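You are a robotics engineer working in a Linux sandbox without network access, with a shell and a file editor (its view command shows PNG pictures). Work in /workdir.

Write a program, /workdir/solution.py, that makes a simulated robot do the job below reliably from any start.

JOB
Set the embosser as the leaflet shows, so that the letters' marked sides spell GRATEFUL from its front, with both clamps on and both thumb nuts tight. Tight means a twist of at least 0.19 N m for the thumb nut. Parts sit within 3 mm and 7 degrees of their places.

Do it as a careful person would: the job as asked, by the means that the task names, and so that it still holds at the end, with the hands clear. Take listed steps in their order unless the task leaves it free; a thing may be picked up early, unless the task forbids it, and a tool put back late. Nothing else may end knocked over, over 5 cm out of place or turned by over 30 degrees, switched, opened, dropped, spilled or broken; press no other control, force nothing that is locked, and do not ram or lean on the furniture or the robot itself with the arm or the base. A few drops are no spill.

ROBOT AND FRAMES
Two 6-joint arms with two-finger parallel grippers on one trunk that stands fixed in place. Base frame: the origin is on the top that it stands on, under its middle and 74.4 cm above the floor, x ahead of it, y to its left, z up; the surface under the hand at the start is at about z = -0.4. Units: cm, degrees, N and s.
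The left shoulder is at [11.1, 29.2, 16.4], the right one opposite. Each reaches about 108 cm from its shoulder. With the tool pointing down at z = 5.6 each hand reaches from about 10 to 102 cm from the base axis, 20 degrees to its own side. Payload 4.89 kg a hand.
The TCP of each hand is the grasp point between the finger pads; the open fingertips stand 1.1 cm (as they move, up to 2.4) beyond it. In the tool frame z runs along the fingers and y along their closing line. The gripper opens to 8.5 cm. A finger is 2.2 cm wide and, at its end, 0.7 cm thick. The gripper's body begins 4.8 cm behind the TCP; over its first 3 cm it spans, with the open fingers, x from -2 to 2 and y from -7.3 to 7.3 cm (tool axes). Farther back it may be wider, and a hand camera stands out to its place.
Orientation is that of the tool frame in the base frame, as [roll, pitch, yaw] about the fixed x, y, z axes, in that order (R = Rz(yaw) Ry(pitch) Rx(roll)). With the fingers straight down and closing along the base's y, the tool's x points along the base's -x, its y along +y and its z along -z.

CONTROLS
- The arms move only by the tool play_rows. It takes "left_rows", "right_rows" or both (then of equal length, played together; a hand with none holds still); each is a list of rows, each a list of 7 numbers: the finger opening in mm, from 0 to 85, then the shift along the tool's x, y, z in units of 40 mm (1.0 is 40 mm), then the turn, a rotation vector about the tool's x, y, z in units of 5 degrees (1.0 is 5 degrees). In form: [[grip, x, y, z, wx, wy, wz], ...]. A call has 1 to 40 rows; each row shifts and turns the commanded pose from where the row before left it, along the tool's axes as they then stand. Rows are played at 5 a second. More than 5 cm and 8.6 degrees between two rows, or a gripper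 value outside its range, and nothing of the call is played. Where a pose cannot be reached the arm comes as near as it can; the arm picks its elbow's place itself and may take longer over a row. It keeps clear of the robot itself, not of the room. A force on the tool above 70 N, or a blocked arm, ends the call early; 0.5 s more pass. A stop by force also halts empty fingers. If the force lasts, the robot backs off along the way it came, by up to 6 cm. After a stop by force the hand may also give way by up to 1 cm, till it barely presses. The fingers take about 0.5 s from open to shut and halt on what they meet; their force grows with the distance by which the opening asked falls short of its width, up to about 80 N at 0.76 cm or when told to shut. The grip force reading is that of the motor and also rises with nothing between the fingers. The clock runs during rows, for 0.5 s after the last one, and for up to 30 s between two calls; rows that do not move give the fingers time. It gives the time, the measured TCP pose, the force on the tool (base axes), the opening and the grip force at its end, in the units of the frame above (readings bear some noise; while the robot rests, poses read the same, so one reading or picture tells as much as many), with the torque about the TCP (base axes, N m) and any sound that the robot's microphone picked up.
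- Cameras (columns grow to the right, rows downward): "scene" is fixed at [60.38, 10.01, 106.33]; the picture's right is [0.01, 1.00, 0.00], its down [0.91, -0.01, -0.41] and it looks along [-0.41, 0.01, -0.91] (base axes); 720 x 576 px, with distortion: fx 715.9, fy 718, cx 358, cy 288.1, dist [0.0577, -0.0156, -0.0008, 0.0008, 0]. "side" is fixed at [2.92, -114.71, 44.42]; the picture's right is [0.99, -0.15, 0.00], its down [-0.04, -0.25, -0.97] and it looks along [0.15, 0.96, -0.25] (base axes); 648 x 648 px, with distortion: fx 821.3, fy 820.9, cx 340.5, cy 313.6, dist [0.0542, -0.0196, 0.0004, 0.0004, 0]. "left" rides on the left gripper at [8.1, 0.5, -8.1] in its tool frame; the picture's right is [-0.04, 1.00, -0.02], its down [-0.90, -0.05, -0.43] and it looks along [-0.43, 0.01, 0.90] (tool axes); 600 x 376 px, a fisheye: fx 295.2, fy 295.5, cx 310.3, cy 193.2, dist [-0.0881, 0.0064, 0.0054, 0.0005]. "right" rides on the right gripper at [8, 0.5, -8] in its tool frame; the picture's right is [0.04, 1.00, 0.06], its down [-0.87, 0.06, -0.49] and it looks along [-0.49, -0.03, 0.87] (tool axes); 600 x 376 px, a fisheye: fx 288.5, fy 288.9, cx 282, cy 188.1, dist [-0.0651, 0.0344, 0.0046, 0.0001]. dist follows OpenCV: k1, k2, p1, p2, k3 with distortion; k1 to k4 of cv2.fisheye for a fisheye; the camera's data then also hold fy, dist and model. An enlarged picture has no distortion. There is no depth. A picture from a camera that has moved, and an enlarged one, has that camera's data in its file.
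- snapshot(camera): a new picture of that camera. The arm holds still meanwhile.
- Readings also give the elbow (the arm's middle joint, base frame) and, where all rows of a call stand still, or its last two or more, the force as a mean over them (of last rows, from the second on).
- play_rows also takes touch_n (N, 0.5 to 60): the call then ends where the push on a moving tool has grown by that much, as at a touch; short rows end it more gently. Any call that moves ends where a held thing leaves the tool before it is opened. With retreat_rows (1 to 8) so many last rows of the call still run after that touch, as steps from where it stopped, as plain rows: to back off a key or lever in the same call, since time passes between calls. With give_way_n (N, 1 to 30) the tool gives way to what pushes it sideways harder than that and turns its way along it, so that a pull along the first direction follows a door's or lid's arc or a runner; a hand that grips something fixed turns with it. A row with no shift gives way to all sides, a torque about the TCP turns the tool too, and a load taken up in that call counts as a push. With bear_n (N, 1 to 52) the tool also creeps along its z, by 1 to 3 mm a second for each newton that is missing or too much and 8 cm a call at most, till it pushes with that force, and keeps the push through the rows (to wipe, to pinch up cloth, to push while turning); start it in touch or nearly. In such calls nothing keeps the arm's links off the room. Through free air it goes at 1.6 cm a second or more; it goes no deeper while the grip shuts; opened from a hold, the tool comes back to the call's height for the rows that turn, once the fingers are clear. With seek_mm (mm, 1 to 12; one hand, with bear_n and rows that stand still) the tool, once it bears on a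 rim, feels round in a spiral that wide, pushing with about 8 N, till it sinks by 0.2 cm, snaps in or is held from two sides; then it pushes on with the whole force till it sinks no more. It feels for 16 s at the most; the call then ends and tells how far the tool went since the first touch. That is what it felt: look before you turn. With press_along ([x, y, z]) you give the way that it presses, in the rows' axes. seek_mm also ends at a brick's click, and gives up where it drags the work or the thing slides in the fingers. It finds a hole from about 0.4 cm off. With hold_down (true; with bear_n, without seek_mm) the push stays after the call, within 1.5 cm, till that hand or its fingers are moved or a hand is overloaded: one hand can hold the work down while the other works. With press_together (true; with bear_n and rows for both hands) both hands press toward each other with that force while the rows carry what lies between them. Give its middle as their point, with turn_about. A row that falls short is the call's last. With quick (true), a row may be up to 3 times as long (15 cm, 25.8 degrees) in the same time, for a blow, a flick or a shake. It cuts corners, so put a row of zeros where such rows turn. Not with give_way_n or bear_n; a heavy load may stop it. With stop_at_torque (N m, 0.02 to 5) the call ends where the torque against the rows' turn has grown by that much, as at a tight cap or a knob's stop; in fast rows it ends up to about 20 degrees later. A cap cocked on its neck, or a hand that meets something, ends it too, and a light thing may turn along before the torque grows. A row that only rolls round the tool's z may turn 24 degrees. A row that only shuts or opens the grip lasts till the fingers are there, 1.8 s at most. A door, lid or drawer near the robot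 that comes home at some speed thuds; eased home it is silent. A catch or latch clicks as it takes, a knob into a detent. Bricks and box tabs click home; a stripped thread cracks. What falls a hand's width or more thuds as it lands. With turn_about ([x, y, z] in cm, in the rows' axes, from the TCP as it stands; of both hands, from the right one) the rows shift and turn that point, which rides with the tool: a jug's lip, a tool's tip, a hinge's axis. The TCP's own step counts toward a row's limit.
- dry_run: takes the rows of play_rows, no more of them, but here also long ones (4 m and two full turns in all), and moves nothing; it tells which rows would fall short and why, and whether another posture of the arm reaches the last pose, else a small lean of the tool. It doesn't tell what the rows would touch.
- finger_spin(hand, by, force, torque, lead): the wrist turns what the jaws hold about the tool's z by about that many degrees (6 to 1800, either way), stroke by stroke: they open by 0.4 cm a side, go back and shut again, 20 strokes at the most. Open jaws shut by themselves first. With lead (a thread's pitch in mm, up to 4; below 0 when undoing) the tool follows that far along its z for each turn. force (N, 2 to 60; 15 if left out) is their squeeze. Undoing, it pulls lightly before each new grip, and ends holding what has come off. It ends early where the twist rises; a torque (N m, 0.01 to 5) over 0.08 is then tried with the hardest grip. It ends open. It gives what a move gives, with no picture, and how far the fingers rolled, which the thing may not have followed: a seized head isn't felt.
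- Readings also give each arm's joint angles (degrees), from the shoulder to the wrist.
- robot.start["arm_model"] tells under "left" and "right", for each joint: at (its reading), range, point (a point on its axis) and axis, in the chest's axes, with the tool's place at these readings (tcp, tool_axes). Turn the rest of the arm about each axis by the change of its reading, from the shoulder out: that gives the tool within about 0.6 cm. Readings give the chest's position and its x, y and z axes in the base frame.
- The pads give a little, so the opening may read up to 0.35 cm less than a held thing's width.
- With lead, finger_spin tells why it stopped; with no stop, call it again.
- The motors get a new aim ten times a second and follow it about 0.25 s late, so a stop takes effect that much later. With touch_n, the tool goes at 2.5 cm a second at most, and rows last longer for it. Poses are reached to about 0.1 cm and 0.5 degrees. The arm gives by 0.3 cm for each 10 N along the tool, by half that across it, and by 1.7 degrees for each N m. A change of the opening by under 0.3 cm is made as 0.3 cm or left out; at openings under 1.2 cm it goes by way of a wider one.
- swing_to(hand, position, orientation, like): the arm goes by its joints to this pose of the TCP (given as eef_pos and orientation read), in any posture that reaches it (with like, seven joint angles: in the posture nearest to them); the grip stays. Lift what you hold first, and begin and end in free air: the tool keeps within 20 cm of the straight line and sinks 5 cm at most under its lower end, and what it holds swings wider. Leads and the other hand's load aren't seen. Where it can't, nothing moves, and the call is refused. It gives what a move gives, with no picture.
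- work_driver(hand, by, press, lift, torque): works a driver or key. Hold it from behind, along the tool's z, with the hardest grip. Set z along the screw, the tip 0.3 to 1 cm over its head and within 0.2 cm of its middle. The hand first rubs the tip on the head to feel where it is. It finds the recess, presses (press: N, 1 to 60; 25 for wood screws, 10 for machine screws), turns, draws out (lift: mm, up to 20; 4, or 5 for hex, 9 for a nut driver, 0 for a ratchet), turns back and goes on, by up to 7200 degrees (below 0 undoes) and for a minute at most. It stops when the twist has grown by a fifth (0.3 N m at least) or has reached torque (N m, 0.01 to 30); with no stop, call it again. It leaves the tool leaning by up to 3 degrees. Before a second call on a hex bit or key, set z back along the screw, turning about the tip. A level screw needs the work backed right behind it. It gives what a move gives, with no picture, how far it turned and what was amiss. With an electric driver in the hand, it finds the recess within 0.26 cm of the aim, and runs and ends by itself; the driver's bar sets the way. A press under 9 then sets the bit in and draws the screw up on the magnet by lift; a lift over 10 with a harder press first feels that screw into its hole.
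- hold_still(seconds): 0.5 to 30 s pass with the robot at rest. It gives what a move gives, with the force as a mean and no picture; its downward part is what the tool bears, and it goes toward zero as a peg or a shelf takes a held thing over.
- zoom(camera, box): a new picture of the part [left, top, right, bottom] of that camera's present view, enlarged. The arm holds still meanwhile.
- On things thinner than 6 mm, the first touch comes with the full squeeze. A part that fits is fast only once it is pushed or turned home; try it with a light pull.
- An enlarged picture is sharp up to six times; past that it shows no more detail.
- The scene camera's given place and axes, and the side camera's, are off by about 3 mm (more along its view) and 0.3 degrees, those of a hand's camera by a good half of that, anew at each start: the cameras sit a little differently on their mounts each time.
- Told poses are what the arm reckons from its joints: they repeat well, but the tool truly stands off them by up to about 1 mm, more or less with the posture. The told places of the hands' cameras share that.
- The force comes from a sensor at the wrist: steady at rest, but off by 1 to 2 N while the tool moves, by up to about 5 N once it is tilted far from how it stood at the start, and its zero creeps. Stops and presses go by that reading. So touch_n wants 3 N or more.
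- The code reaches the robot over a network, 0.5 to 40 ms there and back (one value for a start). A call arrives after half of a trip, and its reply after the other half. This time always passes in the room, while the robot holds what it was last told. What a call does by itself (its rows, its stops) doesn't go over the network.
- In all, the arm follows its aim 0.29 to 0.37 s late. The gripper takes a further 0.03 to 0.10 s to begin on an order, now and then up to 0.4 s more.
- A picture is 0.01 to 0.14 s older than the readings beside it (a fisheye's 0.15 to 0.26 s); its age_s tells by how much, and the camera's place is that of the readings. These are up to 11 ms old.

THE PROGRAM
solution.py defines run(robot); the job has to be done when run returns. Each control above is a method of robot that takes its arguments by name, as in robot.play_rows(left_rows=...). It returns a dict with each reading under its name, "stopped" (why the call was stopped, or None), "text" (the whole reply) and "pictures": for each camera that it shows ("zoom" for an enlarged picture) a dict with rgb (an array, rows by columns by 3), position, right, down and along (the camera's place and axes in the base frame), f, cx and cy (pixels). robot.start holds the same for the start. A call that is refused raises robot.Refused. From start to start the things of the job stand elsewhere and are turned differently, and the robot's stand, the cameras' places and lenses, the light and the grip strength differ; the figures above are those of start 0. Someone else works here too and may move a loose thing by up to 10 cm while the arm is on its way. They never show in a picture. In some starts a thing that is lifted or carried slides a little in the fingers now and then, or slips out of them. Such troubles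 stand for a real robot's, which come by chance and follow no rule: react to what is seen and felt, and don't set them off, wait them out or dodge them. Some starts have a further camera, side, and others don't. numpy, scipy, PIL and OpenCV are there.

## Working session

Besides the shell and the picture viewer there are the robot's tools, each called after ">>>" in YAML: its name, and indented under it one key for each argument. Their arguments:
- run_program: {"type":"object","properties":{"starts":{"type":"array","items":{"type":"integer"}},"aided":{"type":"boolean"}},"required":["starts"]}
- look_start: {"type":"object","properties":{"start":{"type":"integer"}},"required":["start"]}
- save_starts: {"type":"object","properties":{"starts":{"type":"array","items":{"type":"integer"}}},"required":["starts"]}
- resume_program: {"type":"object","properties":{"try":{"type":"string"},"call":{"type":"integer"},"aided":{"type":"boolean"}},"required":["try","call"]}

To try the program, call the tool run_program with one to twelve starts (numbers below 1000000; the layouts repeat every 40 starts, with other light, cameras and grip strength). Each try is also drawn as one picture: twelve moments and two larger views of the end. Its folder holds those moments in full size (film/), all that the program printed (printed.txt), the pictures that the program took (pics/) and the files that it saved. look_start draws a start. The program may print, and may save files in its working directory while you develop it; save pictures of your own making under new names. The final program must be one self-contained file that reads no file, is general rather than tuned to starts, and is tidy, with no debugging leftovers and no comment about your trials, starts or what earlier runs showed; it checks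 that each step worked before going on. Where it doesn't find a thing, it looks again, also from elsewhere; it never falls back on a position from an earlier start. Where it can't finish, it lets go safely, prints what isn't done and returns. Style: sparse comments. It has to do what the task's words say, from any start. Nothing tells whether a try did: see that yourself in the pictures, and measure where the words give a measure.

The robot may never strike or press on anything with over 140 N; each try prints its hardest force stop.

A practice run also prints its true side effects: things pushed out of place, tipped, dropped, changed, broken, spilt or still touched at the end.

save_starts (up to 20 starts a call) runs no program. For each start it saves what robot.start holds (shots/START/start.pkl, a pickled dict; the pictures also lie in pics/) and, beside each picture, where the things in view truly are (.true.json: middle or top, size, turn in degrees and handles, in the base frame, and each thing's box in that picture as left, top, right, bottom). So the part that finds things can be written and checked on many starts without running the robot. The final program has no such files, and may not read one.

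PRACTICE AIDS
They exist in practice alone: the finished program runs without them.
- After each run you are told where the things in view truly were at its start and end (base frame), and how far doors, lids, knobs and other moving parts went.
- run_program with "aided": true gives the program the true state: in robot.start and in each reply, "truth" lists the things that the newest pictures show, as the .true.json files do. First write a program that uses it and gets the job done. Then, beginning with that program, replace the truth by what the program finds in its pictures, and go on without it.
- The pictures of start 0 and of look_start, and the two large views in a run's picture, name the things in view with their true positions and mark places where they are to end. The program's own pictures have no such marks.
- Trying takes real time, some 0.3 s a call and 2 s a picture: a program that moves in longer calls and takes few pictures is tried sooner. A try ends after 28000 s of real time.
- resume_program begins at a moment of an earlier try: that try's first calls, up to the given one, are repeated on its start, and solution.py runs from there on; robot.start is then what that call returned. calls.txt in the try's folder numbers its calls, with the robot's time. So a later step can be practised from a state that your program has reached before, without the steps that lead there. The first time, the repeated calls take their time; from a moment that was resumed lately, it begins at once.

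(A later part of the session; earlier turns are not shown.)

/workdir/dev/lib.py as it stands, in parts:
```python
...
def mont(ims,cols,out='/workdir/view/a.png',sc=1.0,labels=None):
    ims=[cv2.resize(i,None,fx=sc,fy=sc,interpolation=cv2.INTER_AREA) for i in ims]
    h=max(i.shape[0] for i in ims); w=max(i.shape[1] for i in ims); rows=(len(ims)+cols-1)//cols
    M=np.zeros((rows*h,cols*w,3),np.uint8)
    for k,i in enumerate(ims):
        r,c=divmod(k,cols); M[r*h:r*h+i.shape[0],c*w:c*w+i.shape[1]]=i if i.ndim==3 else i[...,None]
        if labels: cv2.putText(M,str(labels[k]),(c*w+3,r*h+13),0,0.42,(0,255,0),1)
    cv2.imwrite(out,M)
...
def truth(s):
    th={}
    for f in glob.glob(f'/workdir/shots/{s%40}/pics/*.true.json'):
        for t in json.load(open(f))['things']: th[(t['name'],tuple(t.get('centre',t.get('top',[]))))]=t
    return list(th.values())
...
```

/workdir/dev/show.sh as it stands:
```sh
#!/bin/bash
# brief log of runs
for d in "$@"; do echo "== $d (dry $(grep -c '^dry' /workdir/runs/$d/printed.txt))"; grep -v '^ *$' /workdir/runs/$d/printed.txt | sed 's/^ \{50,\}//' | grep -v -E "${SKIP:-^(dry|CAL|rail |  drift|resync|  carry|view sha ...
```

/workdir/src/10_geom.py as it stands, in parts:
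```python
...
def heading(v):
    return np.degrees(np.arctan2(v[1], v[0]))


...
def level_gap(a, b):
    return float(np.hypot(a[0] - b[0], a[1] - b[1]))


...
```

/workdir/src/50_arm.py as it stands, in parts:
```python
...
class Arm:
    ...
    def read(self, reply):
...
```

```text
                                                                                                                                                                                                                                                                                                                                                                                                                                                                                                                                                                                                                                                                                                                                                                                                                                                                                                                                                                                                                                                                                                                                                                                                                                                                                                                                                                                                                                                                                                                                                                                                                                                                                                                                                                                                                                                                                                                                                                                                                                                                                                                                                                                             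                                                                                                                                                                                                                                                                                                                                                                          MISSING [] troubles 1 cpu 60

start 34: the program ran to its end; ended at 1026 s after 573 calls; force stops 0; side effects: none; picture: runs/028_start34/film.png
truly, at the start (base frame, cm): letter g stamp middle [26.3, 66.4, 1.1], turned -29.0 degrees; letter r stamp middle [26.6, 72.0, 1.1], turned 90.0 degrees; letter a stamp middle [21.8, 67.0, 1.1], turned -12.0 degrees; letter t stamp middle [19.3, 19.5, 1.1], turned -109.0 degrees; letter e stamp middle [30.9, 77.7, 1.1], turned -13.0 degrees; letter f stamp middle [31.4, 65.2, 1.1], turned -132.0 degrees; letter u stamp middle [25.0, 78.3, 1.1], turned 132.0 degrees; letter l stamp middle [21.5, 78.7, 1.1], turned -142.0 degrees; end clamp middle [24.0, 19.6, 0.9], turned 111.0 degrees; end clamp middle [28.3, 18.9, 0.9], turned 80.0 degrees; thumb nut middle [18.7, 25.8, 0.4], turned -73.0 degrees; thumb nut middle [18.2, 16.0, 0.4], turned -157.0 degrees; bead jar middle [35.9, 92.6, 4.4], turned -160.0 degrees; new plate middle [35.4, -9.2, 1.6], turned -93.0 degrees; parts rest middle [32.4, -9.0, 0.2], turned -93.0 degrees; new band middle [29.6, -8.8, 1.4], turned -93.0 degrees
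truly, at the end (base frame, cm): letter g stamp middle [37.6, 47.2, 2.1], turned -93.0 degrees; letter r stamp middle [37.5, 45.5, 2.1], turned -94.0 degrees; letter a stamp middle [37.4, 43.8, 2.1], turned -94.0 degrees; letter t stamp middle [37.3, 42.1, 2.1], turned -94.0 degrees; letter e stamp middle [37.3, 40.6, 2.1], turned -94.0 degrees; letter f stamp middle [37.2, 39.2, 2.1], turned -93.0 degrees; letter u stamp middle [37.1, 37.8, 2.1], turned -93.0 degrees; letter l stamp middle [36.9, 36.3, 2.1], turned -93.0 degrees; end clamp middle [36.8, 33.1, 2.0], turned 87.0 degrees; end clamp middle [37.8, 50.6, 2.0], turned -93.0 degrees; thumb nut middle [36.7, 31.8, 2.4], turned 36.0 degrees; thumb nut middle [37.9, 51.9, 2.4], turned 132.0 degrees; leaflet middle [52.2, 43.3, 13.1], turned -89.0 degrees; clamp tray middle [23.8, 20.2, -0.1], turned -95.0 degrees
                                                                                                                                                                                                                                                                                                                                                                                                                                                                                                                                                                                                                                                                                                                                                                                                                                                                                                                                                                                                                                                                                                                                                                                                                                                                                                                                                                                                                                                                                                                                                                          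                                                                                                                                                                                                                                                                                                                                                                                                                                                                                                                                                                                                                                                                                                                                                                                                                                                                                                                                                                                             MISSING [] troubles 1 cpu 50

start 12: the program ran to its end; ended at 1275 s after 696 calls; force stops 0; side effects: none; picture: runs/028_start12/film.png
truly, at the start (base frame, cm): letter g stamp middle [10.5, 75.9, 0.9], turned -129.0 degrees; letter r stamp middle [13.4, 80.4, 0.9], turned -177.0 degrees; letter a stamp middle [6.0, 78.0, 0.9], turned -123.0 degrees; letter t stamp middle [22.1, 22.9, 0.9], turned 97.0 degrees; letter e stamp middle [18.7, 85.6, 0.9], turned 173.0 degrees; letter f stamp middle [15.4, 73.7, 0.9], turned 93.0 degrees; letter u stamp middle [14.7, 85.7, 0.9], turned -165.0 degrees; letter l stamp middle [9.5, 86.6, 0.9], turned 32.0 degrees; end clamp middle [26.4, 22.2, 0.7], turned -115.0 degrees; end clamp middle [31.4, 24.2, 0.7], turned 55.0 degrees; thumb nut middle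 [21.0, 28.4, 0.3], turned -62.0 degrees; thumb nut middle [19.9, 18.2, 0.3], turned 162.0 degrees; letter p stamp middle [17.4, 79.4, 1.0], turned -105.0 degrees; new plate middle [33.4, -1.6, 1.3], turned -85.0 degrees; new band middle [27.7, -2.0, 1.2], turned -85.0 degrees; parts rest middle [30.5, -1.8, -0.1], turned -85.0 degrees
truly, at the end (base frame, cm): letter g stamp middle [27.8, 54.7, 2.0], turned -85.0 degrees; letter r stamp middle [28.0, 53.0, 2.0], turned -85.0 degrees; letter a stamp middle [28.1, 51.2, 2.0], turned -85.0 degrees; letter t stamp middle [28.3, 49.5, 2.0], turned -85.0 degrees; letter e stamp middle [28.4, 48.0, 2.0], turned -85.0 degrees; letter f stamp middle [28.5, 46.7, 2.0], turned -85.0 degrees; letter u stamp middle [28.6, 45.2, 2.0], turned -85.0 degrees; letter l stamp middle [28.8, 43.7, 2.0], turned -85.0 degrees; end clamp middle [29.0, 40.3, 1.8], turned 94.0 degrees; end clamp middle [27.6, 58.1, 1.8], turned -85.0 degrees; thumb nut middle [29.1, 39.0, 2.3], turned 81.0 degrees; leaflet middle [53.3, 47.2, 13.4], turned -84.0 degrees; clamp tray middle [26.7, 23.2, -0.3], turned -92.0 degrees
                                                                                                                                                                                                                                                                                                                                                                                                                                                                                                                                                                                                                                                                                                                                                                                                                                                                                                                                                                                                                                                                                                                                                                                                                                                                                  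                                                                                                                                                                                                                                                                                                                                                                                                                                                                                                                                                                                                                                                                                                                                                                                                                                                                                                                                                                                                                                                                                                                                                                                                                                                                                     MISSING [] troubles 3 cpu 63

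start 38: the program ran to its end; ended at 1214 s after 614 calls; force stops 0; side effects: none; picture: runs/028_start38/film.png
truly, at the start (base frame, cm): letter g stamp middle [33.8, 64.5, 1.7], turned 76.0 degrees; letter r stamp middle [32.6, 70.9, 1.7], turned -62.0 degrees; letter a stamp middle [28.4, 64.4, 1.7], turned 99.0 degrees; letter t stamp middle [13.3, 23.2, 1.7], turned -165.0 degrees; letter e stamp middle [35.4, 75.5, 1.7], turned 176.0 degrees; letter f stamp middle [38.6, 64.4, 1.7], turned -176.0 degrees; letter u stamp middle [31.1, 75.4, 1.7], turned 66.0 degrees; letter l stamp middle [27.7, 75.0, 1.7], turned -69.0 degrees; end clamp middle [17.8, 20.8, 1.5], turned 144.0 degrees; end clamp middle [23.1, 19.2, 1.5], turned 78.0 degrees; thumb nut middle [17.3, 28.8, 1.0], turned -174.0 degrees; thumb nut middle [11.4, 18.5, 1.0], turned -155.0 degrees; leather bracelet middle [17.4, 109.5, 3.9], turned -99.0 degrees; bead jar middle [64.8, -3.8, 5.0], turned -39.0 degrees; cap nut middle [30.6, 107.8, 0.6], turned -75.0 degrees; leather bracelet middle [18.1, 114.2, 3.9], turned -99.0 degrees
truly, at the end (base frame, cm): letter g stamp middle [38.8, 47.1, 2.8], turned -99.0 degrees; letter r stamp middle [38.5, 45.4, 2.8], turned -99.0 degrees; letter a stamp middle [38.2, 43.5, 2.8], turned -99.0 degrees; letter t stamp middle [37.9, 41.8, 2.8], turned -99.0 degrees; letter e stamp middle [37.6, 40.3, 2.8], turned -99.0 degrees; letter f stamp middle [37.4, 38.9, 2.8], turned -99.0 degrees; letter u stamp middle [37.1, 37.3, 2.8], turned -99.0 degrees; letter l stamp middle [36.9, 35.8, 2.8], turned -99.0 degrees; end clamp middle [36.4, 32.5, 2.6], turned 81.0 degrees; end clamp middle [39.4, 50.6, 2.6], turned -99.0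 degrees; thumb nut middle [36.2, 31.1, 3.1], turned 76.0 degrees; thumb nut middle [39.5, 52.0, 3.1], turned -86.0 degrees; leaflet middle [56.3, 34.8, 14.2], turned -111.0 degrees; clamp tray middle [18.5, 22.1, 0.4], turned -116.0 degrees
                                                                                                                                                                                                                                                                                                                                                                                                                                                                                                                                                                                                                                                                                                                                                                                                                                                                                                                                                                                                                                                                                                                                                                                                                                                                                                                                                                                                                                                                                                                                                                                                                                                                                                                                                                                                                                                                                                                                                                                                                                                                                                                                                                                                                                              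                                                                                                                                                                                                                                                                                                                         MISSING [] troubles 0 cpu 48

start 17: the program ran to its end; ended at 942 s after 547 calls; force stops 0; side effects: none; picture: runs/028_start17/film.png
truly, at the start (base frame, cm): letter g stamp middle [33.1, 29.0, 1.6], turned 164.0 degrees; letter r stamp middle [29.5, 34.1, 1.6], turned -146.0 degrees; letter a stamp middle [28.5, 27.1, 1.6], turned -19.0 degrees; letter t stamp middle [31.3, -23.0, 1.6], turned -150.0 degrees; letter e stamp middle [34.3, 41.1, 1.6], turned -172.0 degrees; letter f stamp middle [36.8, 29.2, 1.6], turned -120.0 degrees; letter u stamp middle [28.6, 38.8, 1.6], turned 157.0 degrees; letter l stamp middle [25.3, 37.8, 1.6], turned -50.0 degrees; end clamp middle [35.5, -23.2, 1.4], turned 116.0 degrees; end clamp middle [42.7, -24.0, 1.4], turned -76.0 degrees; thumb nut middle [33.1, -18.4, 1.0], turned 176.0 degrees; thumb nut middle [31.2, -27.9, 1.0], turned 55.0 degrees; leaflet middle [56.5, 8.8, 12.7], turned -90.0 degrees; bead jar middle [52.1, -36.2, 5.0], turned 26.0 degrees; clamp tray middle [36.7, -23.1, 0.5], turned -94.0 degrees; bead jar middle [46.8, 50.5, 5.0], turned 63.0 degrees
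truly, at the end (base frame, cm): letter g stamp middle [30.4, 9.1, 2.7], turned -93.0 degrees; letter r stamp middle [30.3, 7.4, 2.7], turned -93.0 degrees; letter a stamp middle [30.2, 5.8, 2.7], turned -93.0 degrees; letter t stamp middle [30.1, 4.1, 2.7], turned -93.0 degrees; letter e stamp middle [30.0, 2.7, 2.7], turned -94.0 degrees; letter f stamp middle [29.9, 1.4, 2.7], turned -94.0 degrees; letter u stamp middle [29.9, -0.1, 2.7], turned -94.0 degrees; letter l stamp middle [29.8, -1.4, 2.7], turned -94.0 degrees; end clamp middle [29.6, -4.6, 2.5], turned 86.0 degrees; end clamp middle [30.6, 12.3, 2.5], turned -93.0 degrees; thumb nut middle [30.7, 13.6, 2.9], turned 64.0 degrees; thumb nut middle [29.5, -5.9, 2.9], turned -30.0 degrees; leaflet middle [56.5, 8.8, 12.7], turned -90.0 degrees; clamp tray middle [36.7, -23.1, 0.5], turned -94.0 degrees
                                                                                                                                                                                                                                                                                                                                                                                                                                                                                                                                                                                                                                                                                                                                                                                                                                                                                                                                                                                                                                                                                                                                                                                                                                                                                                                                                                                                                                                                                                                                                                                 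                                                                                                                                                                                                                                                                                                                                                                                                                                                                                                                                                                                                                                                                                                                                                                                                                                                                                                                                                                                      MISSING [] troubles 0 cpu 43

start 27: the program ran to its end; ended at 1108 s after 687 calls; force stops 0; side effects: none; picture: runs/028_start27/film.png
truly, at the start (base frame, cm): letter g stamp middle [8.8, 18.5, 1.8], turned 159.0 degrees; letter r stamp middle [6.1, 22.4, 1.8], turned -67.0 degrees; letter a stamp middle [5.9, 14.9, 1.8], turned -108.0 degrees; letter t stamp middle [16.3, -16.1, 1.8], turned -62.0 degrees; letter e stamp middle [9.7, 29.8, 1.8], turned 11.0 degrees; letter f stamp middle [14.4, 19.7, 1.8], turned -131.0 degrees; letter u stamp middle [3.9, 26.5, 1.8], turned -109.0 degrees; letter l stamp middle [-0.2, 25.2, 1.8], turned -121.0 degrees; end clamp middle [19.5, -13.6, 1.6], turned 119.0 degrees; end clamp middle [24.3, -13.1, 1.6], turned -41.0 degrees; thumb nut middle [12.5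, -11.2, 1.1], turned 128.0 degrees; thumb nut middle [16.0, -20.4, 1.1], turned -6.0 degrees; leaflet middle [46.2, 25.0, 13.2], turned -62.0 degrees; new plate middle [43.1, -42.4, 2.1], turned -75.0 degrees
truly, at the end (base frame, cm): letter g stamp middle [27.8, 12.5, 3.0], turned -76.0 degrees; letter r stamp middle [28.3, 10.7, 3.0], turned -76.0 degrees; letter a stamp middle [28.7, 8.8, 3.0], turned -76.0 degrees; letter t stamp middle [29.2, 7.0, 3.0], turned -75.0 degrees; letter e stamp middle [29.6, 5.5, 3.0], turned -75.0 degrees; letter f stamp middle [30.0, 4.1, 3.0], turned -75.0 degrees; letter u stamp middle [30.4, 2.5, 3.0], turned -75.0 degrees; letter l stamp middle [30.8, 0.9, 3.0], turned -75.0 degrees; end clamp middle [26.9, 16.1, 2.8], turned -76.0 degrees; end clamp middle [31.7, -2.4, 2.8], turned 105.0 degrees; thumb nut middle [26.5, 17.4, 3.2], turned 63.0 degrees; thumb nut middle [32.1, -3.9, 3.2], turned 168.0 degrees; leaflet middle [46.2, 25.0, 13.2], turned -62.0 degrees; clamp tray middle [19.3, -13.9, 0.5], turned -66.0 degrees
                                                                                                                                                                                                                                                                                                                                                                                                                                                                                                                                                                                                                                                                                                                                                                                                                                                                                                                                                                                                                                                                                                                                                                                                                                                                                                                                                             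                                                                                                                                                                                                                                                                                                                                                                                                                                                                                                                                                                                                                                                                                                                                                                                                                                                                                                                                                                                                                                                                                                                                                                                                          MISSING [] troubles 2 cpu 51

start 30: the program ran to its end; ended at 1128 s after 633 calls; force stops 0; side effects: jar blue was pushed out of place; picture: runs/028_start30/film.png
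truly, at the start (base frame, cm): letter g stamp middle [17.2, 5.9, 1.7], turned -7.0 degrees; letter r stamp middle [17.2, 11.7, 1.7], turned -37.0 degrees; letter a stamp middle [12.5, 6.1, 1.7], turned -40.0 degrees; letter t stamp middle [30.4, -34.3, 1.7], turned -2.0 degrees; letter e stamp middle [22.1, 16.0, 1.7], turned -1.0 degrees; letter f stamp middle [22.4, 5.3, 1.7], turned -58.0 degrees; letter u stamp middle [17.2, 16.7, 1.7], turned -49.0 degrees; letter l stamp middle [11.2, 17.7, 1.7], turned -31.0 degrees; end clamp middle [34.7, -32.2, 1.5], turned -114.0 degrees; end clamp middle [41.0, -33.4, 1.5], turned -119.0 degrees; thumb nut middle [27.8, -29.1, 1.0], turned 135.0 degrees; thumb nut middle [30.6, -39.9, 1.0], turned 115.0 degrees; leaflet middle [55.0, -5.2, 13.7], turned -86.0 degrees; bead jar middle [56.6, -42.0, 4.9], turned -173.0 degrees; new plate middle [37.1, -57.4, 2.2], turned -86.0 degrees; letter p stamp middle [21.4, 11.4, 1.7], turned -89.0 degrees
truly, at the end (base frame, cm): letter g stamp middle [32.1, -0.6, 2.9], turned -87.0 degrees; letter r stamp middle [32.2, -2.4, 2.9], turned -87.0 degrees; letter a stamp middle [32.3, -4.3, 2.9], turned -87.0 degrees; letter t stamp middle [32.4, -6.2, 2.9], turned -86.0 degrees; letter e stamp middle [32.5, -7.8, 2.9], turned -86.0 degrees; letter f stamp middle [32.6, -9.4, 2.9], turned -86.0 degrees; letter u stamp middle [32.7, -11.1, 2.9], turned -86.0 degrees; letter l stamp middle [32.8, -12.7, 2.9], turned -86.0 degrees; end clamp middle [33.0, -16.2, 2.7], turned 94.0 degrees; end clamp middle [31.8, 3.2, 2.7], turned -87.0 degrees; thumb nut middle [31.7, 4.6, 3.2], turned -68.0 degrees; thumb nut middle [33.1, -17.7, 3.2], turned 16.0 degrees; leaflet middle [55.0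, -5.2, 13.7], turned -86.0 degrees; clamp tray middle [34.7, -33.3, 0.4], turned -85.0 degrees
                                                                                                                                                                                                                                                                                                                                                                                                                                                                                                                                                                                                                                                                                                                                                                                                                                                                                                                                                                                                                                                                                                                                                                                                                                                                                                                                                                                                                                                                                                                                                                                                                                                                                                                                                                                                                                                                                                                                                                                                                                                                                                                                                                                                                                                                                                                                                                                                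                                                                                                                                                                       MISSING [] troubles 0 cpu 44

start 5: the program ran to its end; ended at 1123 s after 637 calls; force stops 0; side effects: none; picture: runs/028_start5/film.png
truly, at the start (base frame, cm): letter g stamp middle [27.3, 33.0, 1.1], turned -16.0 degrees; letter r stamp middle [26.8, 37.2, 1.1], turned 16.0 degrees; letter a stamp middle [22.4, 31.7, 1.1], turned -110.0 degrees; letter t stamp middle [8.2, -21.5, 1.1], turned 20.0 degrees; letter e stamp middle [32.2, 43.4, 1.1], turned -128.0 degrees; letter f stamp middle [32.7, 32.0, 1.1], turned -165.0 degrees; letter u stamp middle [26.8, 44.2, 1.1], turned -6.0 degrees; letter l stamp middle [20.2, 42.9, 1.1], turned -37.0 degrees; end clamp middle [13.1, -21.9, 0.9], turned 128.0 degrees; end clamp middle [17.1, -24.7, 0.9], turned 63.0 degrees; thumb nut middle [9.4, -15.7, 0.4], turned -18.0 degrees; thumb nut middle [6.8, -25.2, 0.4], turned -109.0 degrees; leaflet middle [41.8, 2.4, 11.9], turned -87.0 degrees; display bar middle [13.9, 72.5, 1.6], turned -91.0 degrees; leaflet middle [39.7, 96.6, 11.9], turned -114.0 degrees; cap nut middle [3.9, 74.9, 0.1], turned -36.0 degrees
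truly, at the end (base frame, cm): letter g stamp middle [24.7, 10.0, 2.2], turned -88.0 degrees; letter r stamp middle [24.8, 8.3, 2.2], turned -88.0 degrees; letter a stamp middle [24.8, 6.5, 2.2], turned -88.0 degrees; letter t stamp middle [24.8, 4.8, 2.2], turned -88.0 degrees; letter e stamp middle [24.9, 3.3, 2.2], turned -88.0 degrees; letter f stamp middle [25.0, 1.9, 2.2], turned -88.0 degrees; letter u stamp middle [25.0, 0.4, 2.2], turned -88.0 degrees; letter l stamp middle [25.1, -1.1, 2.2], turned -88.0 degrees; end clamp middle [25.1, -4.4, 2.0], turned 92.0 degrees; end clamp middle [24.6, 13.4, 2.0], turned -88.0 degrees; thumb nut middle [24.5, 14.7, 2.4], turned -40.0 degrees; thumb nut middle [25.2, -5.8, 2.4], turned -35.0 degrees; leaflet middle [41.8, 2.4, 11.9], turned -87.0 degrees
                                                                                                                                                                                                                                                                                                                                                                                                                                                                                                                                                                                                                                                                                                                                                                                                                                                                                                                                                                                                                                                                                                                                                                                                                                                                                                                                                                                                                                                                                                                                                                                                                                            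                                                                                                                                                                                                                                                                                                                                                                                                                                                                                                                                                                                                                                                                                                                                                                                                                                                                                                                           MISSING [] troubles 0 cpu 45

start 32: the program ran to its end; ended at 1083 s after 623 calls; force stops 0; side effects: none; picture: runs/028_start32/film.png
truly, at the start (base frame, cm): letter g stamp middle [18.2, 18.2, 1.5], turned 57.0 degrees; letter r stamp middle [15.1, 22.4, 1.5], turned -1.0 degrees; letter a stamp middle [13.1, 16.6, 1.5], turned 143.0 degrees; letter t stamp middle [33.4, -28.7, 1.4], turned -40.0 degrees; letter e stamp middle [20.2, 30.1, 1.5], turned -30.0 degrees; letter f stamp middle [22.1, 16.9, 1.5], turned 68.0 degrees; letter u stamp middle [16.4, 28.4, 1.5], turned 148.0 degrees; letter l stamp middle [11.8, 27.5, 1.5], turned 64.0 degrees; end clamp middle [39.2, -28.7, 1.3], turned -45.0 degrees; end clamp middle [43.9, -29.0, 1.3], turned -69.0 degrees; thumb nut middle [32.7, -24.1, 0.8], turned 49.0 degrees; thumb nut middle [34.6,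 -34.3, 0.8], turned 124.0 degrees; leaflet middle [49.7, 13.7, 12.7], turned -95.0 degrees; clamp tray middle [38.6, -28.8, 0.3], turned -93.0 degrees; new plate middle [36.4, -50.0, 2.1], turned -88.0 degrees; parts rest middle [33.1, -50.1, 0.6], turned -88.0 degrees
truly, at the end (base frame, cm): letter g stamp middle [33.0, 6.3, 2.5], turned -88.0 degrees; letter r stamp middle [33.1, 4.6, 2.5], turned -88.0 degrees; letter a stamp middle [33.1, 2.9, 2.5], turned -88.0 degrees; letter t stamp middle [33.2, 1.2, 2.5], turned -88.0 degrees; letter e stamp middle [33.2, -0.2, 2.5], turned -88.0 degrees; letter f stamp middle [33.2, -1.6, 2.5], turned -89.0 degrees; letter u stamp middle [33.4, -3.1, 2.5], turned -89.0 degrees; letter l stamp middle [33.4, -4.5, 2.5], turned -89.0 degrees; end clamp middle [33.5, -7.7, 2.3], turned 92.0 degrees; end clamp middle [32.9, 9.7, 2.3], turned -88.0 degrees; thumb nut middle [32.8, 10.9, 2.7], turned -64.0 degrees; thumb nut middle [33.5, -9.1, 2.7], turned 113.0 degrees; leaflet middle [49.7, 13.7, 12.7], turned -95.0 degrees; clamp tray middle [38.6, -28.8, 0.3], turned -93.0 degrees
                                                                                                                                                                                                                                                                                                                                                                                                                                                                                                                                                                                                                                                                                                                                                                                                                                                                                                                                                                                                                                                                                                                                                                                                                                                                                               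                                                                                                                                                                                                                                                                                                                                                                                                                                                                                                                                                                                                                                                                                                                                                                                                                                                                                                                                                                                                                                                                                                                                                                                                                                                                        MISSING [] troubles 1 cpu 43

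start 37: the program ran to its end; ended at 1187 s after 794 calls; force stops 0; side effects: none; picture: runs/028_start37/film.png
truly, at the start (base frame, cm): letter g stamp middle [19.1, 16.6, 1.2], turned -149.0 degrees; letter r stamp middle [19.5, 21.9, 1.2], turned -27.0 degrees; letter a stamp middle [14.2, 19.6, 1.2], turned -109.0 degrees; letter t stamp middle [31.2, -22.0, 1.2], turned 22.0 degrees; letter e stamp middle [25.3, 27.6, 1.2], turned 4.0 degrees; letter f stamp middle [23.6, 18.0, 1.2], turned 17.0 degrees; letter u stamp middle [21.6, 27.3, 1.2], turned -96.0 degrees; letter l stamp middle [15.6, 29.5, 1.2], turned 2.0 degrees; end clamp middle [35.5, -21.3, 1.0], turned 127.0 degrees; end clamp middle [40.1, -18.7, 1.0], turned 129.0 degrees; thumb nut middle [28.0, -17.8, 0.5], turned 26.0 degrees; thumb nut middle [32.6, -27.7, 0.5], turned -115.0 degrees; leaflet middle [46.9, 17.0, 12.2], turned -96.0 degrees; clamp tray middle [34.8, -20.4, 0.0], turned -72.0 degrees; letter p stamp middle [24.2, 22.0, 1.3], turned -99.0 degrees; bead jar middle [43.6, 55.7, 4.6], turned 149.0 degrees
truly, at the end (base frame, cm): letter g stamp middle [32.1, 10.9, 2.3], turned -93.0 degrees; letter r stamp middle [32.1, 9.2, 2.3], turned -93.0 degrees; letter a stamp middle [31.9, 7.5, 2.3], turned -93.0 degrees; letter t stamp middle [31.9, 5.8, 2.3], turned -93.0 degrees; letter e stamp middle [31.7, 4.4, 2.3], turned -93.0 degrees; letter f stamp middle [31.6, 3.0, 2.3], turned -93.0 degrees; letter u stamp middle [31.6, 1.5, 2.3], turned -93.0 degrees; letter l stamp middle [31.5, 0.1, 2.3], turned -93.0 degrees; end clamp middle [31.3, -3.1, 2.1], turned 87.0 degrees; end clamp middle [32.3, 14.3, 2.1], turned -93.0 degrees; thumb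 nut middle [32.4, 15.6, 2.5], turned 69.0 degrees; thumb nut middle [31.2, -4.5, 2.5], turned -149.0 degrees; leaflet middle [46.9, 17.0, 12.2], turned -96.0 degrees; clamp tray middle [34.8, -20.4, 0.0], turned -72.0 degrees; letter p stamp middle [24.2, 22.0, 1.3], turned -99.0 degrees
                                                                                                                                                                                                                                                                                                                                                                                                                                                                                                                                                                                                                                                                                                                                                                                                                                                                                                                                                                                                                                                                                                                                                                                                                                                                                                                                                                                                                                                                                                                                                                                                                                                                                                                                                                                                                                                                                                                                                                                                                                                                                                                                                                                              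                                                                                                                                                                                                                                                                                                                                                                       MISSING [] troubles 11 cpu 101
```

```bash
cd /workdir; export SKIP='^(dry|CAL|rail |  drift|resync|  carry|view share|  side|  grip|stock|  close|  held|  down|SEAT|PLAN|    ease|The emb|  eased|\.\.\.|\[|TURN|RAIL|MISS)'; W=150 N=40 dev/show.sh 028_start{2,6,18,34,12,27,32,37}
```

```text
== 028_start2 (dry 683)
letter T: the left arm finds no way
embosser: the left arm finds no way
embosser: the left arm finds no way
embosser: the left arm finds no way
embosser: the left arm finds no way
embosser: the left arm finds no way
embosser: the left arm finds no way
embosser: the left arm finds no way
embosser: the left arm finds no way
embosser: the left arm finds no way
embosser: the left arm finds no way
embosser: the left arm finds no way
embosser: the left arm finds no way
embosser: the left arm finds no way
Stopped: too many tries at the embosser
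GAP [10.41, -0.02, 24.0, -0.02, 0.01, 0.02] ['time: 210.5', "left hand out of reach, approached as far as the arm can: row 1 (row 1: the arm would mee
Stopped: the left arm did not get there: it fell short
Not done: letter T, letter E, letter F, letter U, letter L, right clamp, left thumb nut, right thumb nut.
== 028_start6 (dry 241)
spots [28.3, 60.18, -0.29] [27.4, 68.88, -0.29] [-6.8, 63.78, -0.29] [1.9, 51.48, -0.29] finals 5
letter G: no hand can take the part
spots [28.3, 60.18, -0.29] [27.4, 68.88, -0.29] [-6.8, 63.78, -0.29] [13.6, 23.28, -0.29] finals 5
DETOUR letter G left [0.47, -0.0, 2.91] lean 15.0 15.0 open 0.9 cost -0.568 1.977 [13.6, 23.28, -0.29] [0.0, 0.0, 1.0]
  set down [-0.05, -0.07, -0.02, 0.0, 0.02, 0.03] [0.7, 0.2, 1.9]
spots [27.4, 70.38, -0.29] [28.0, 60.18, -0.29] [-6.8, 63.78, -0.29] [1.9, 51.48, -0.29] finals 7
letter R: no hand can take the part
spots [28.3, 60.18, -0.29] [28.0, 68.28, -0.29] [-6.8, 63.78, -0.29] [1.9, 51.48, -0.29] finals 7
letter R: no hand can take the part
spots [27.7, 69.48, -0.29] [28.3, 60.18, -0.29] [-6.8, 63.78, -0.29] [1.9, 51.48, -0.29] finals 7
letter R: no hand can take the part
spots [27.4, 70.98, -0.29] [28.0, 60.18, -0.29] [-6.8, 63.78, -0.29] [1.9, 51.48, -0.29] finals 7
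letter R: no hand can take the part
spots [28.3, 60.18, -0.29] [27.4, 70.68, -0.29] [-6.8, 63.78, -0.29] [2.2, 51.48, -0.29] finals 7
letter R: no hand can take the part
spots [27.4, 70.38, -0.29] [28.0, 60.18, -0.29] [-6.8, 63.78, -0.29] [7.3, 88.68, -0.29] finals 7
letter R: no hand can take the part
spots [28.3, 60.18, -0.29] [27.7, 69.78, -0.29] [-6.8, 63.78, -0.29] [7.3, 88.68, -0.29] finals 7
letter R: no hand can take the part
spots [28.3, 60.18, -0.29] [27.7, 69.78, -0.29] [-6.8, 63.78, -0.29] [1.9, 51.48, -0.29] finals 7
letter R: no hand can take the part
spots [27.4, 70.68, -0.29] [28.0, 60.18, -0.29] [-6.8, 63.78, -0.29] [13.6, 23.28, -0.29] finals 7
DETOUR letter R left [0.0, -0.47, 2.91] lean 15.0 15.0 open 0.9 cost -0.635 0.853 [13.6, 23.28, -0.29] [0.0, 0.0, 1.0]
letter R: the part is no longer where it was seen
spots [28.3, 60.18, -0.29] [27.7, 68.88, -0.29] [-6.8, 63.78, -0.29] [1.9, 51.48, -0.29] finals 7
letter R: no hand can take the part
spots [28.3, 60.18, -0.29] [28.0, 68.58, -0.29] [-6.8, 63.78, -0.29] [13.6, 23.28, -0.29] finals 7
DETOUR letter R left [0.0, -0.32, 2.91] lean 15.0 15.0 open 0.9 cost -0.607 1.134 [13.6, 23.28, -0.29] [0.0, 0.0, 1.0]
  set down [-0.01, -0.11, -0.02, -0.02, -0.02, 0.0] [0.8, 0.9, 2.9]
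spots [28.3, 60.18, -0.29] [23.5, 58.08, -0.29] [27.7, 69.18, -0.29] [30.1, 53.88, -0.29] finals 7
DETOUR letter A left [-0.0, -0.48, 2.92] lean 15.0 15.0 open 0.9 cost -0.622 10.768 [30.1, 53.88, -0.29] [0.0, 0.0, 1.0]
  set down [0.01, -0.05, -0.05, 0.04, 0.0, -0.02] [0.3, 0.5, 1.4]
spots [30.7, 48.18, -0.29] [28.3, 60.48, -0.29] [34.0, 31.38, -0.29] [13.9, 23.58, -0.29] finals 7
DETOUR letter A left [0.0, 0.0, 2.71] lean 0.0 0.0 open 0.9 cost -0.81 2.968 [34.0, 31.38, -0.29] [0.0, 0.0, 1.0]
  set down [-0.05, 0.11, -0.01, 0.06, 0.02, -0.04] [0.9, -0.1, 1.5]
spots [27.4, 72.18, -0.29] [28.3, 60.18, -0.29] [-7.1, 63.78, -0.29] [7.3, 88.68, -0.29] finals 10
DETOUR letter E left [0.0, 0.0, 2.7] lean 0.0 0.0 open 0.9 cost -0.796 3.298 [27.4, 72.18, -0.29] [0.0, 0.0, 1.0]
  set down [0.04, 0.0, -0.05, -0.02, -0.0, 0.06] [1.3, 0.5, 2.7]
STOP stopped in row 6 (right hand): the held thing left the tool; the commanded pose is now the measured one [0.1, -0.18, -0.79, -0.08, 0.24, 0.04] [2
GAP [1.44, 1.4, -0.12, -0.0, -0.04, -0.18] ['time: 1812.9', "right joints allow a turn about the tool's z of: [170.0, -170.0]"]
== 028_start18 (dry 14)
spots [39.3, 37.5, -0.7] [36.0, 49.5, -0.7] [15.6, 56.7, -0.7] [34.5, 60.6, -0.7] finals 6
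spots [39.3, 37.5, -0.7] [15.6, 56.7, -0.7] [36.0, 49.5, -0.7] [35.1, 54.0, -0.7] finals 6
DETOUR left clamp right [1.51, 0.0, 2.72] lean 0.0 0.0 open 0.9 cost -0.149 0.397 [38.0, 38.26, -0.7] [0.0, 0.0, 1.0]
  set down [-0.01, 0.02, -0.01, -0.02, -0.02, -0.0] [0.2, -0.1, 0.1]
right thumb nut: the nut did not get tight
== 028_start34 (dry 0)
letter F: the part is no longer where it was seen
== 028_start12 (dry 4)
left clamp: the part has shifted too far in the fingers
  set down [0.09, -0.05, 0.02, -0.03, 0.02, -0.03] [0.5, -0.2, 1.1]
left clamp: the part has shifted too far in the fingers
  set down [-0.06, -0.01, -0.02, 0.01, -0.0, -0.0] [0.6, 0.2, 0.7]
left clamp: the part has shifted too far in the fingers
  set down [0.06, 0.02, 0.01, 0.02, -0.01, 0.04] [0.5, 0.3, 0.4]
== 028_start27 (dry 36)
spots [23.22, 28.94, -0.11] [15.72, 5.24, -0.11] [37.32, 9.14, -0.11] [34.02, 17.24, -0.11] finals 24
DETOUR letter E right [-0.0, -0.47, 2.91] lean -15.0 -15.0 open 0.9 cost -0.685 0.029 [15.72, 5.24, -0.11] [0.0, 0.0, 1.0]
  set down [0.09, -0.02, -0.01, 0.02, -0.0, -0.04] [-0.7, 0.7, 0.8]
letter F: the part is no longer where it was seen
GAP [1.38, 1.67, 0.11, -0.04, 0.0, -0.24] ['time: 756.0', "right joints allow a turn about the tool's z of: [170.0, -170.0]"]
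right thumb nut: the right arm did not get there: it fell short
== 028_start32 (dry 3)
letter U: the part is no longer where it was seen
== 028_start37 (dry 0)
left clamp: the part is no longer where it was seen
left clamp: the part is no longer where it was seen
left clamp: the part is no longer where it was seen
left clamp: the part is no longer where it was seen
left clamp: the part is no longer where it was seen
left clamp: the part is no longer where it was seen
left clamp: the part is no longer where it was seen
left clamp: the part is no longer where it was seen
left clamp: the part is no longer where it was seen
left clamp: the part is no longer where it was seen
left clamp: the part is no longer where it was seen
lying clamp 0.2 0.12 0.1 0.09 0.09 0.07 | 0.40/0@35.5,-21.2 0.27/2@35.2,-21.1 0.23/1@35.6,-21.0 0.26/1@35.3,-21.2 0.26/0@37.6,-11.5 0.22/2@41.7,-26.7
lying clamp 0.23 0.12 0.1 0.1 0.06 0.06 | 0.47/0@35.5,-21.2 0.25/2@35.4,-20.8 0.20/1@35.5,-21.2 0.24/1@35.2,-21.3 0.19/1@34.7,-20.1 0.22/1@36.3,-22.3
lying E 0.23 0.2 0.2 0.17 0.17 0.17 | 0.55/0@25.3,27.7 0.42/0@24.2,21.9 0.45/2@25.4,27.6 0.45/2@24.2,21.9 0.38/1@24.2,21.9 0.38/1@24.2,21.9
lying E 0.23 0.21 0.15 0.15 0.11 0.11 | 0.65/0@25.3,27.7 0.58/2@25.3,27.7 0.35/1@25.3,27.9 0.35/1@25.3,27.9 0.26/1@25.5,28.0 0.25/1@25.6,27.9
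FOUND E 0.651 [25.31, 27.67, 1.26] [-0.0, 0.0, 1.0] 0.469
```

View /workdir/runs/028_start30/film.png

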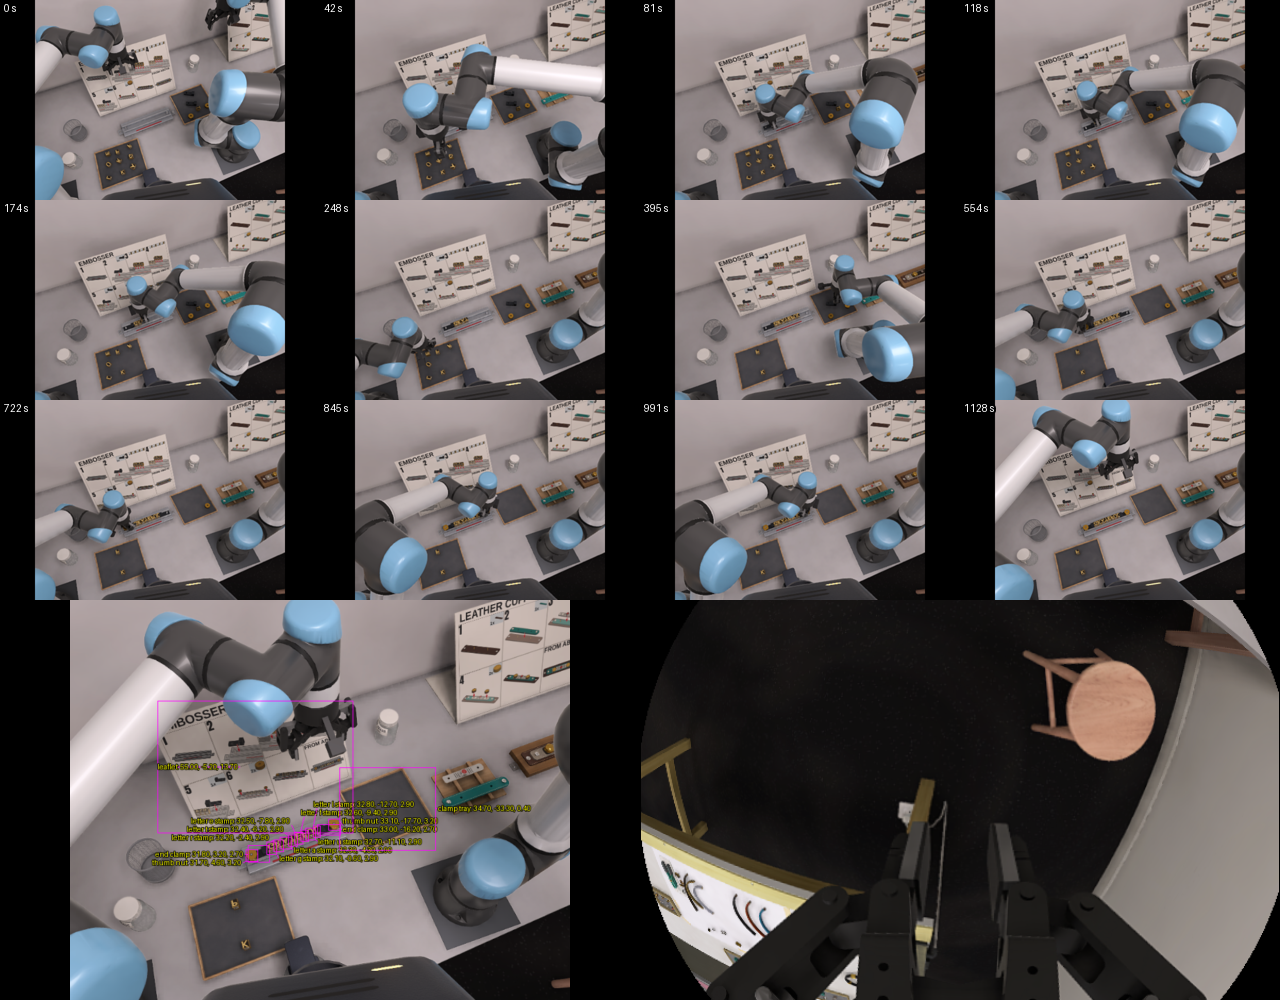

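```bash
cd /workdir && ls runs/028_start30/film | head -30; python3 -c "
exec(open('dev/lib.py').read())
for s in range(40):
    for t in truth(s):
        c=np.array(t.get('centre',t.get('top')))
        for b in ([6,42],[6,-42]):
            if level_gap(c,b)<34 and t['size'][2]>3.5 and 'stamp' not in t['name']: print(s,t['name'],c,t['size'],'r %.1f bearing %.0f'%(level_gap(c,b),heading(c[:2]-b)*np.sign(b[1])))
fs=sorted(glob.glob('runs/028_start30/pics/*scene.png'))+sorted(glob.glob('runs/028_start30/pics/*side.png'));print(fs)
mont([cv2.imread(f) for f in fs[:4]],2)
"
```

```text
00_0s.png
01_42s.png
02_81s.png
03_118s.png
04_174s.png
05_248s.png
06_395s.png
07_554s.png
08_722s.png
09_845s.png
10_991s.png
11_1128s.png
5 display bar [13.9 72.5  1.6] [26.2, 4.5, 4.5] r 31.5 bearing 75
11 bead jar [34.9 52.5  4.4] [6.2, 6.2, 10.2] r 30.7 bearing 20
25 bead jar [ 35.8 -50.2   4.3] [6.2, 6.2, 10.2] r 30.9 bearing 15
39 bead jar [29.6 57.2  4.8] [6.2, 6.2, 10.2] r 28.1 bearing 33
['runs/028_start30/pics/000_scene.png', 'runs/028_start30/pics/008_scene.png', 'runs/028_start30/pics/000_side.png']
```

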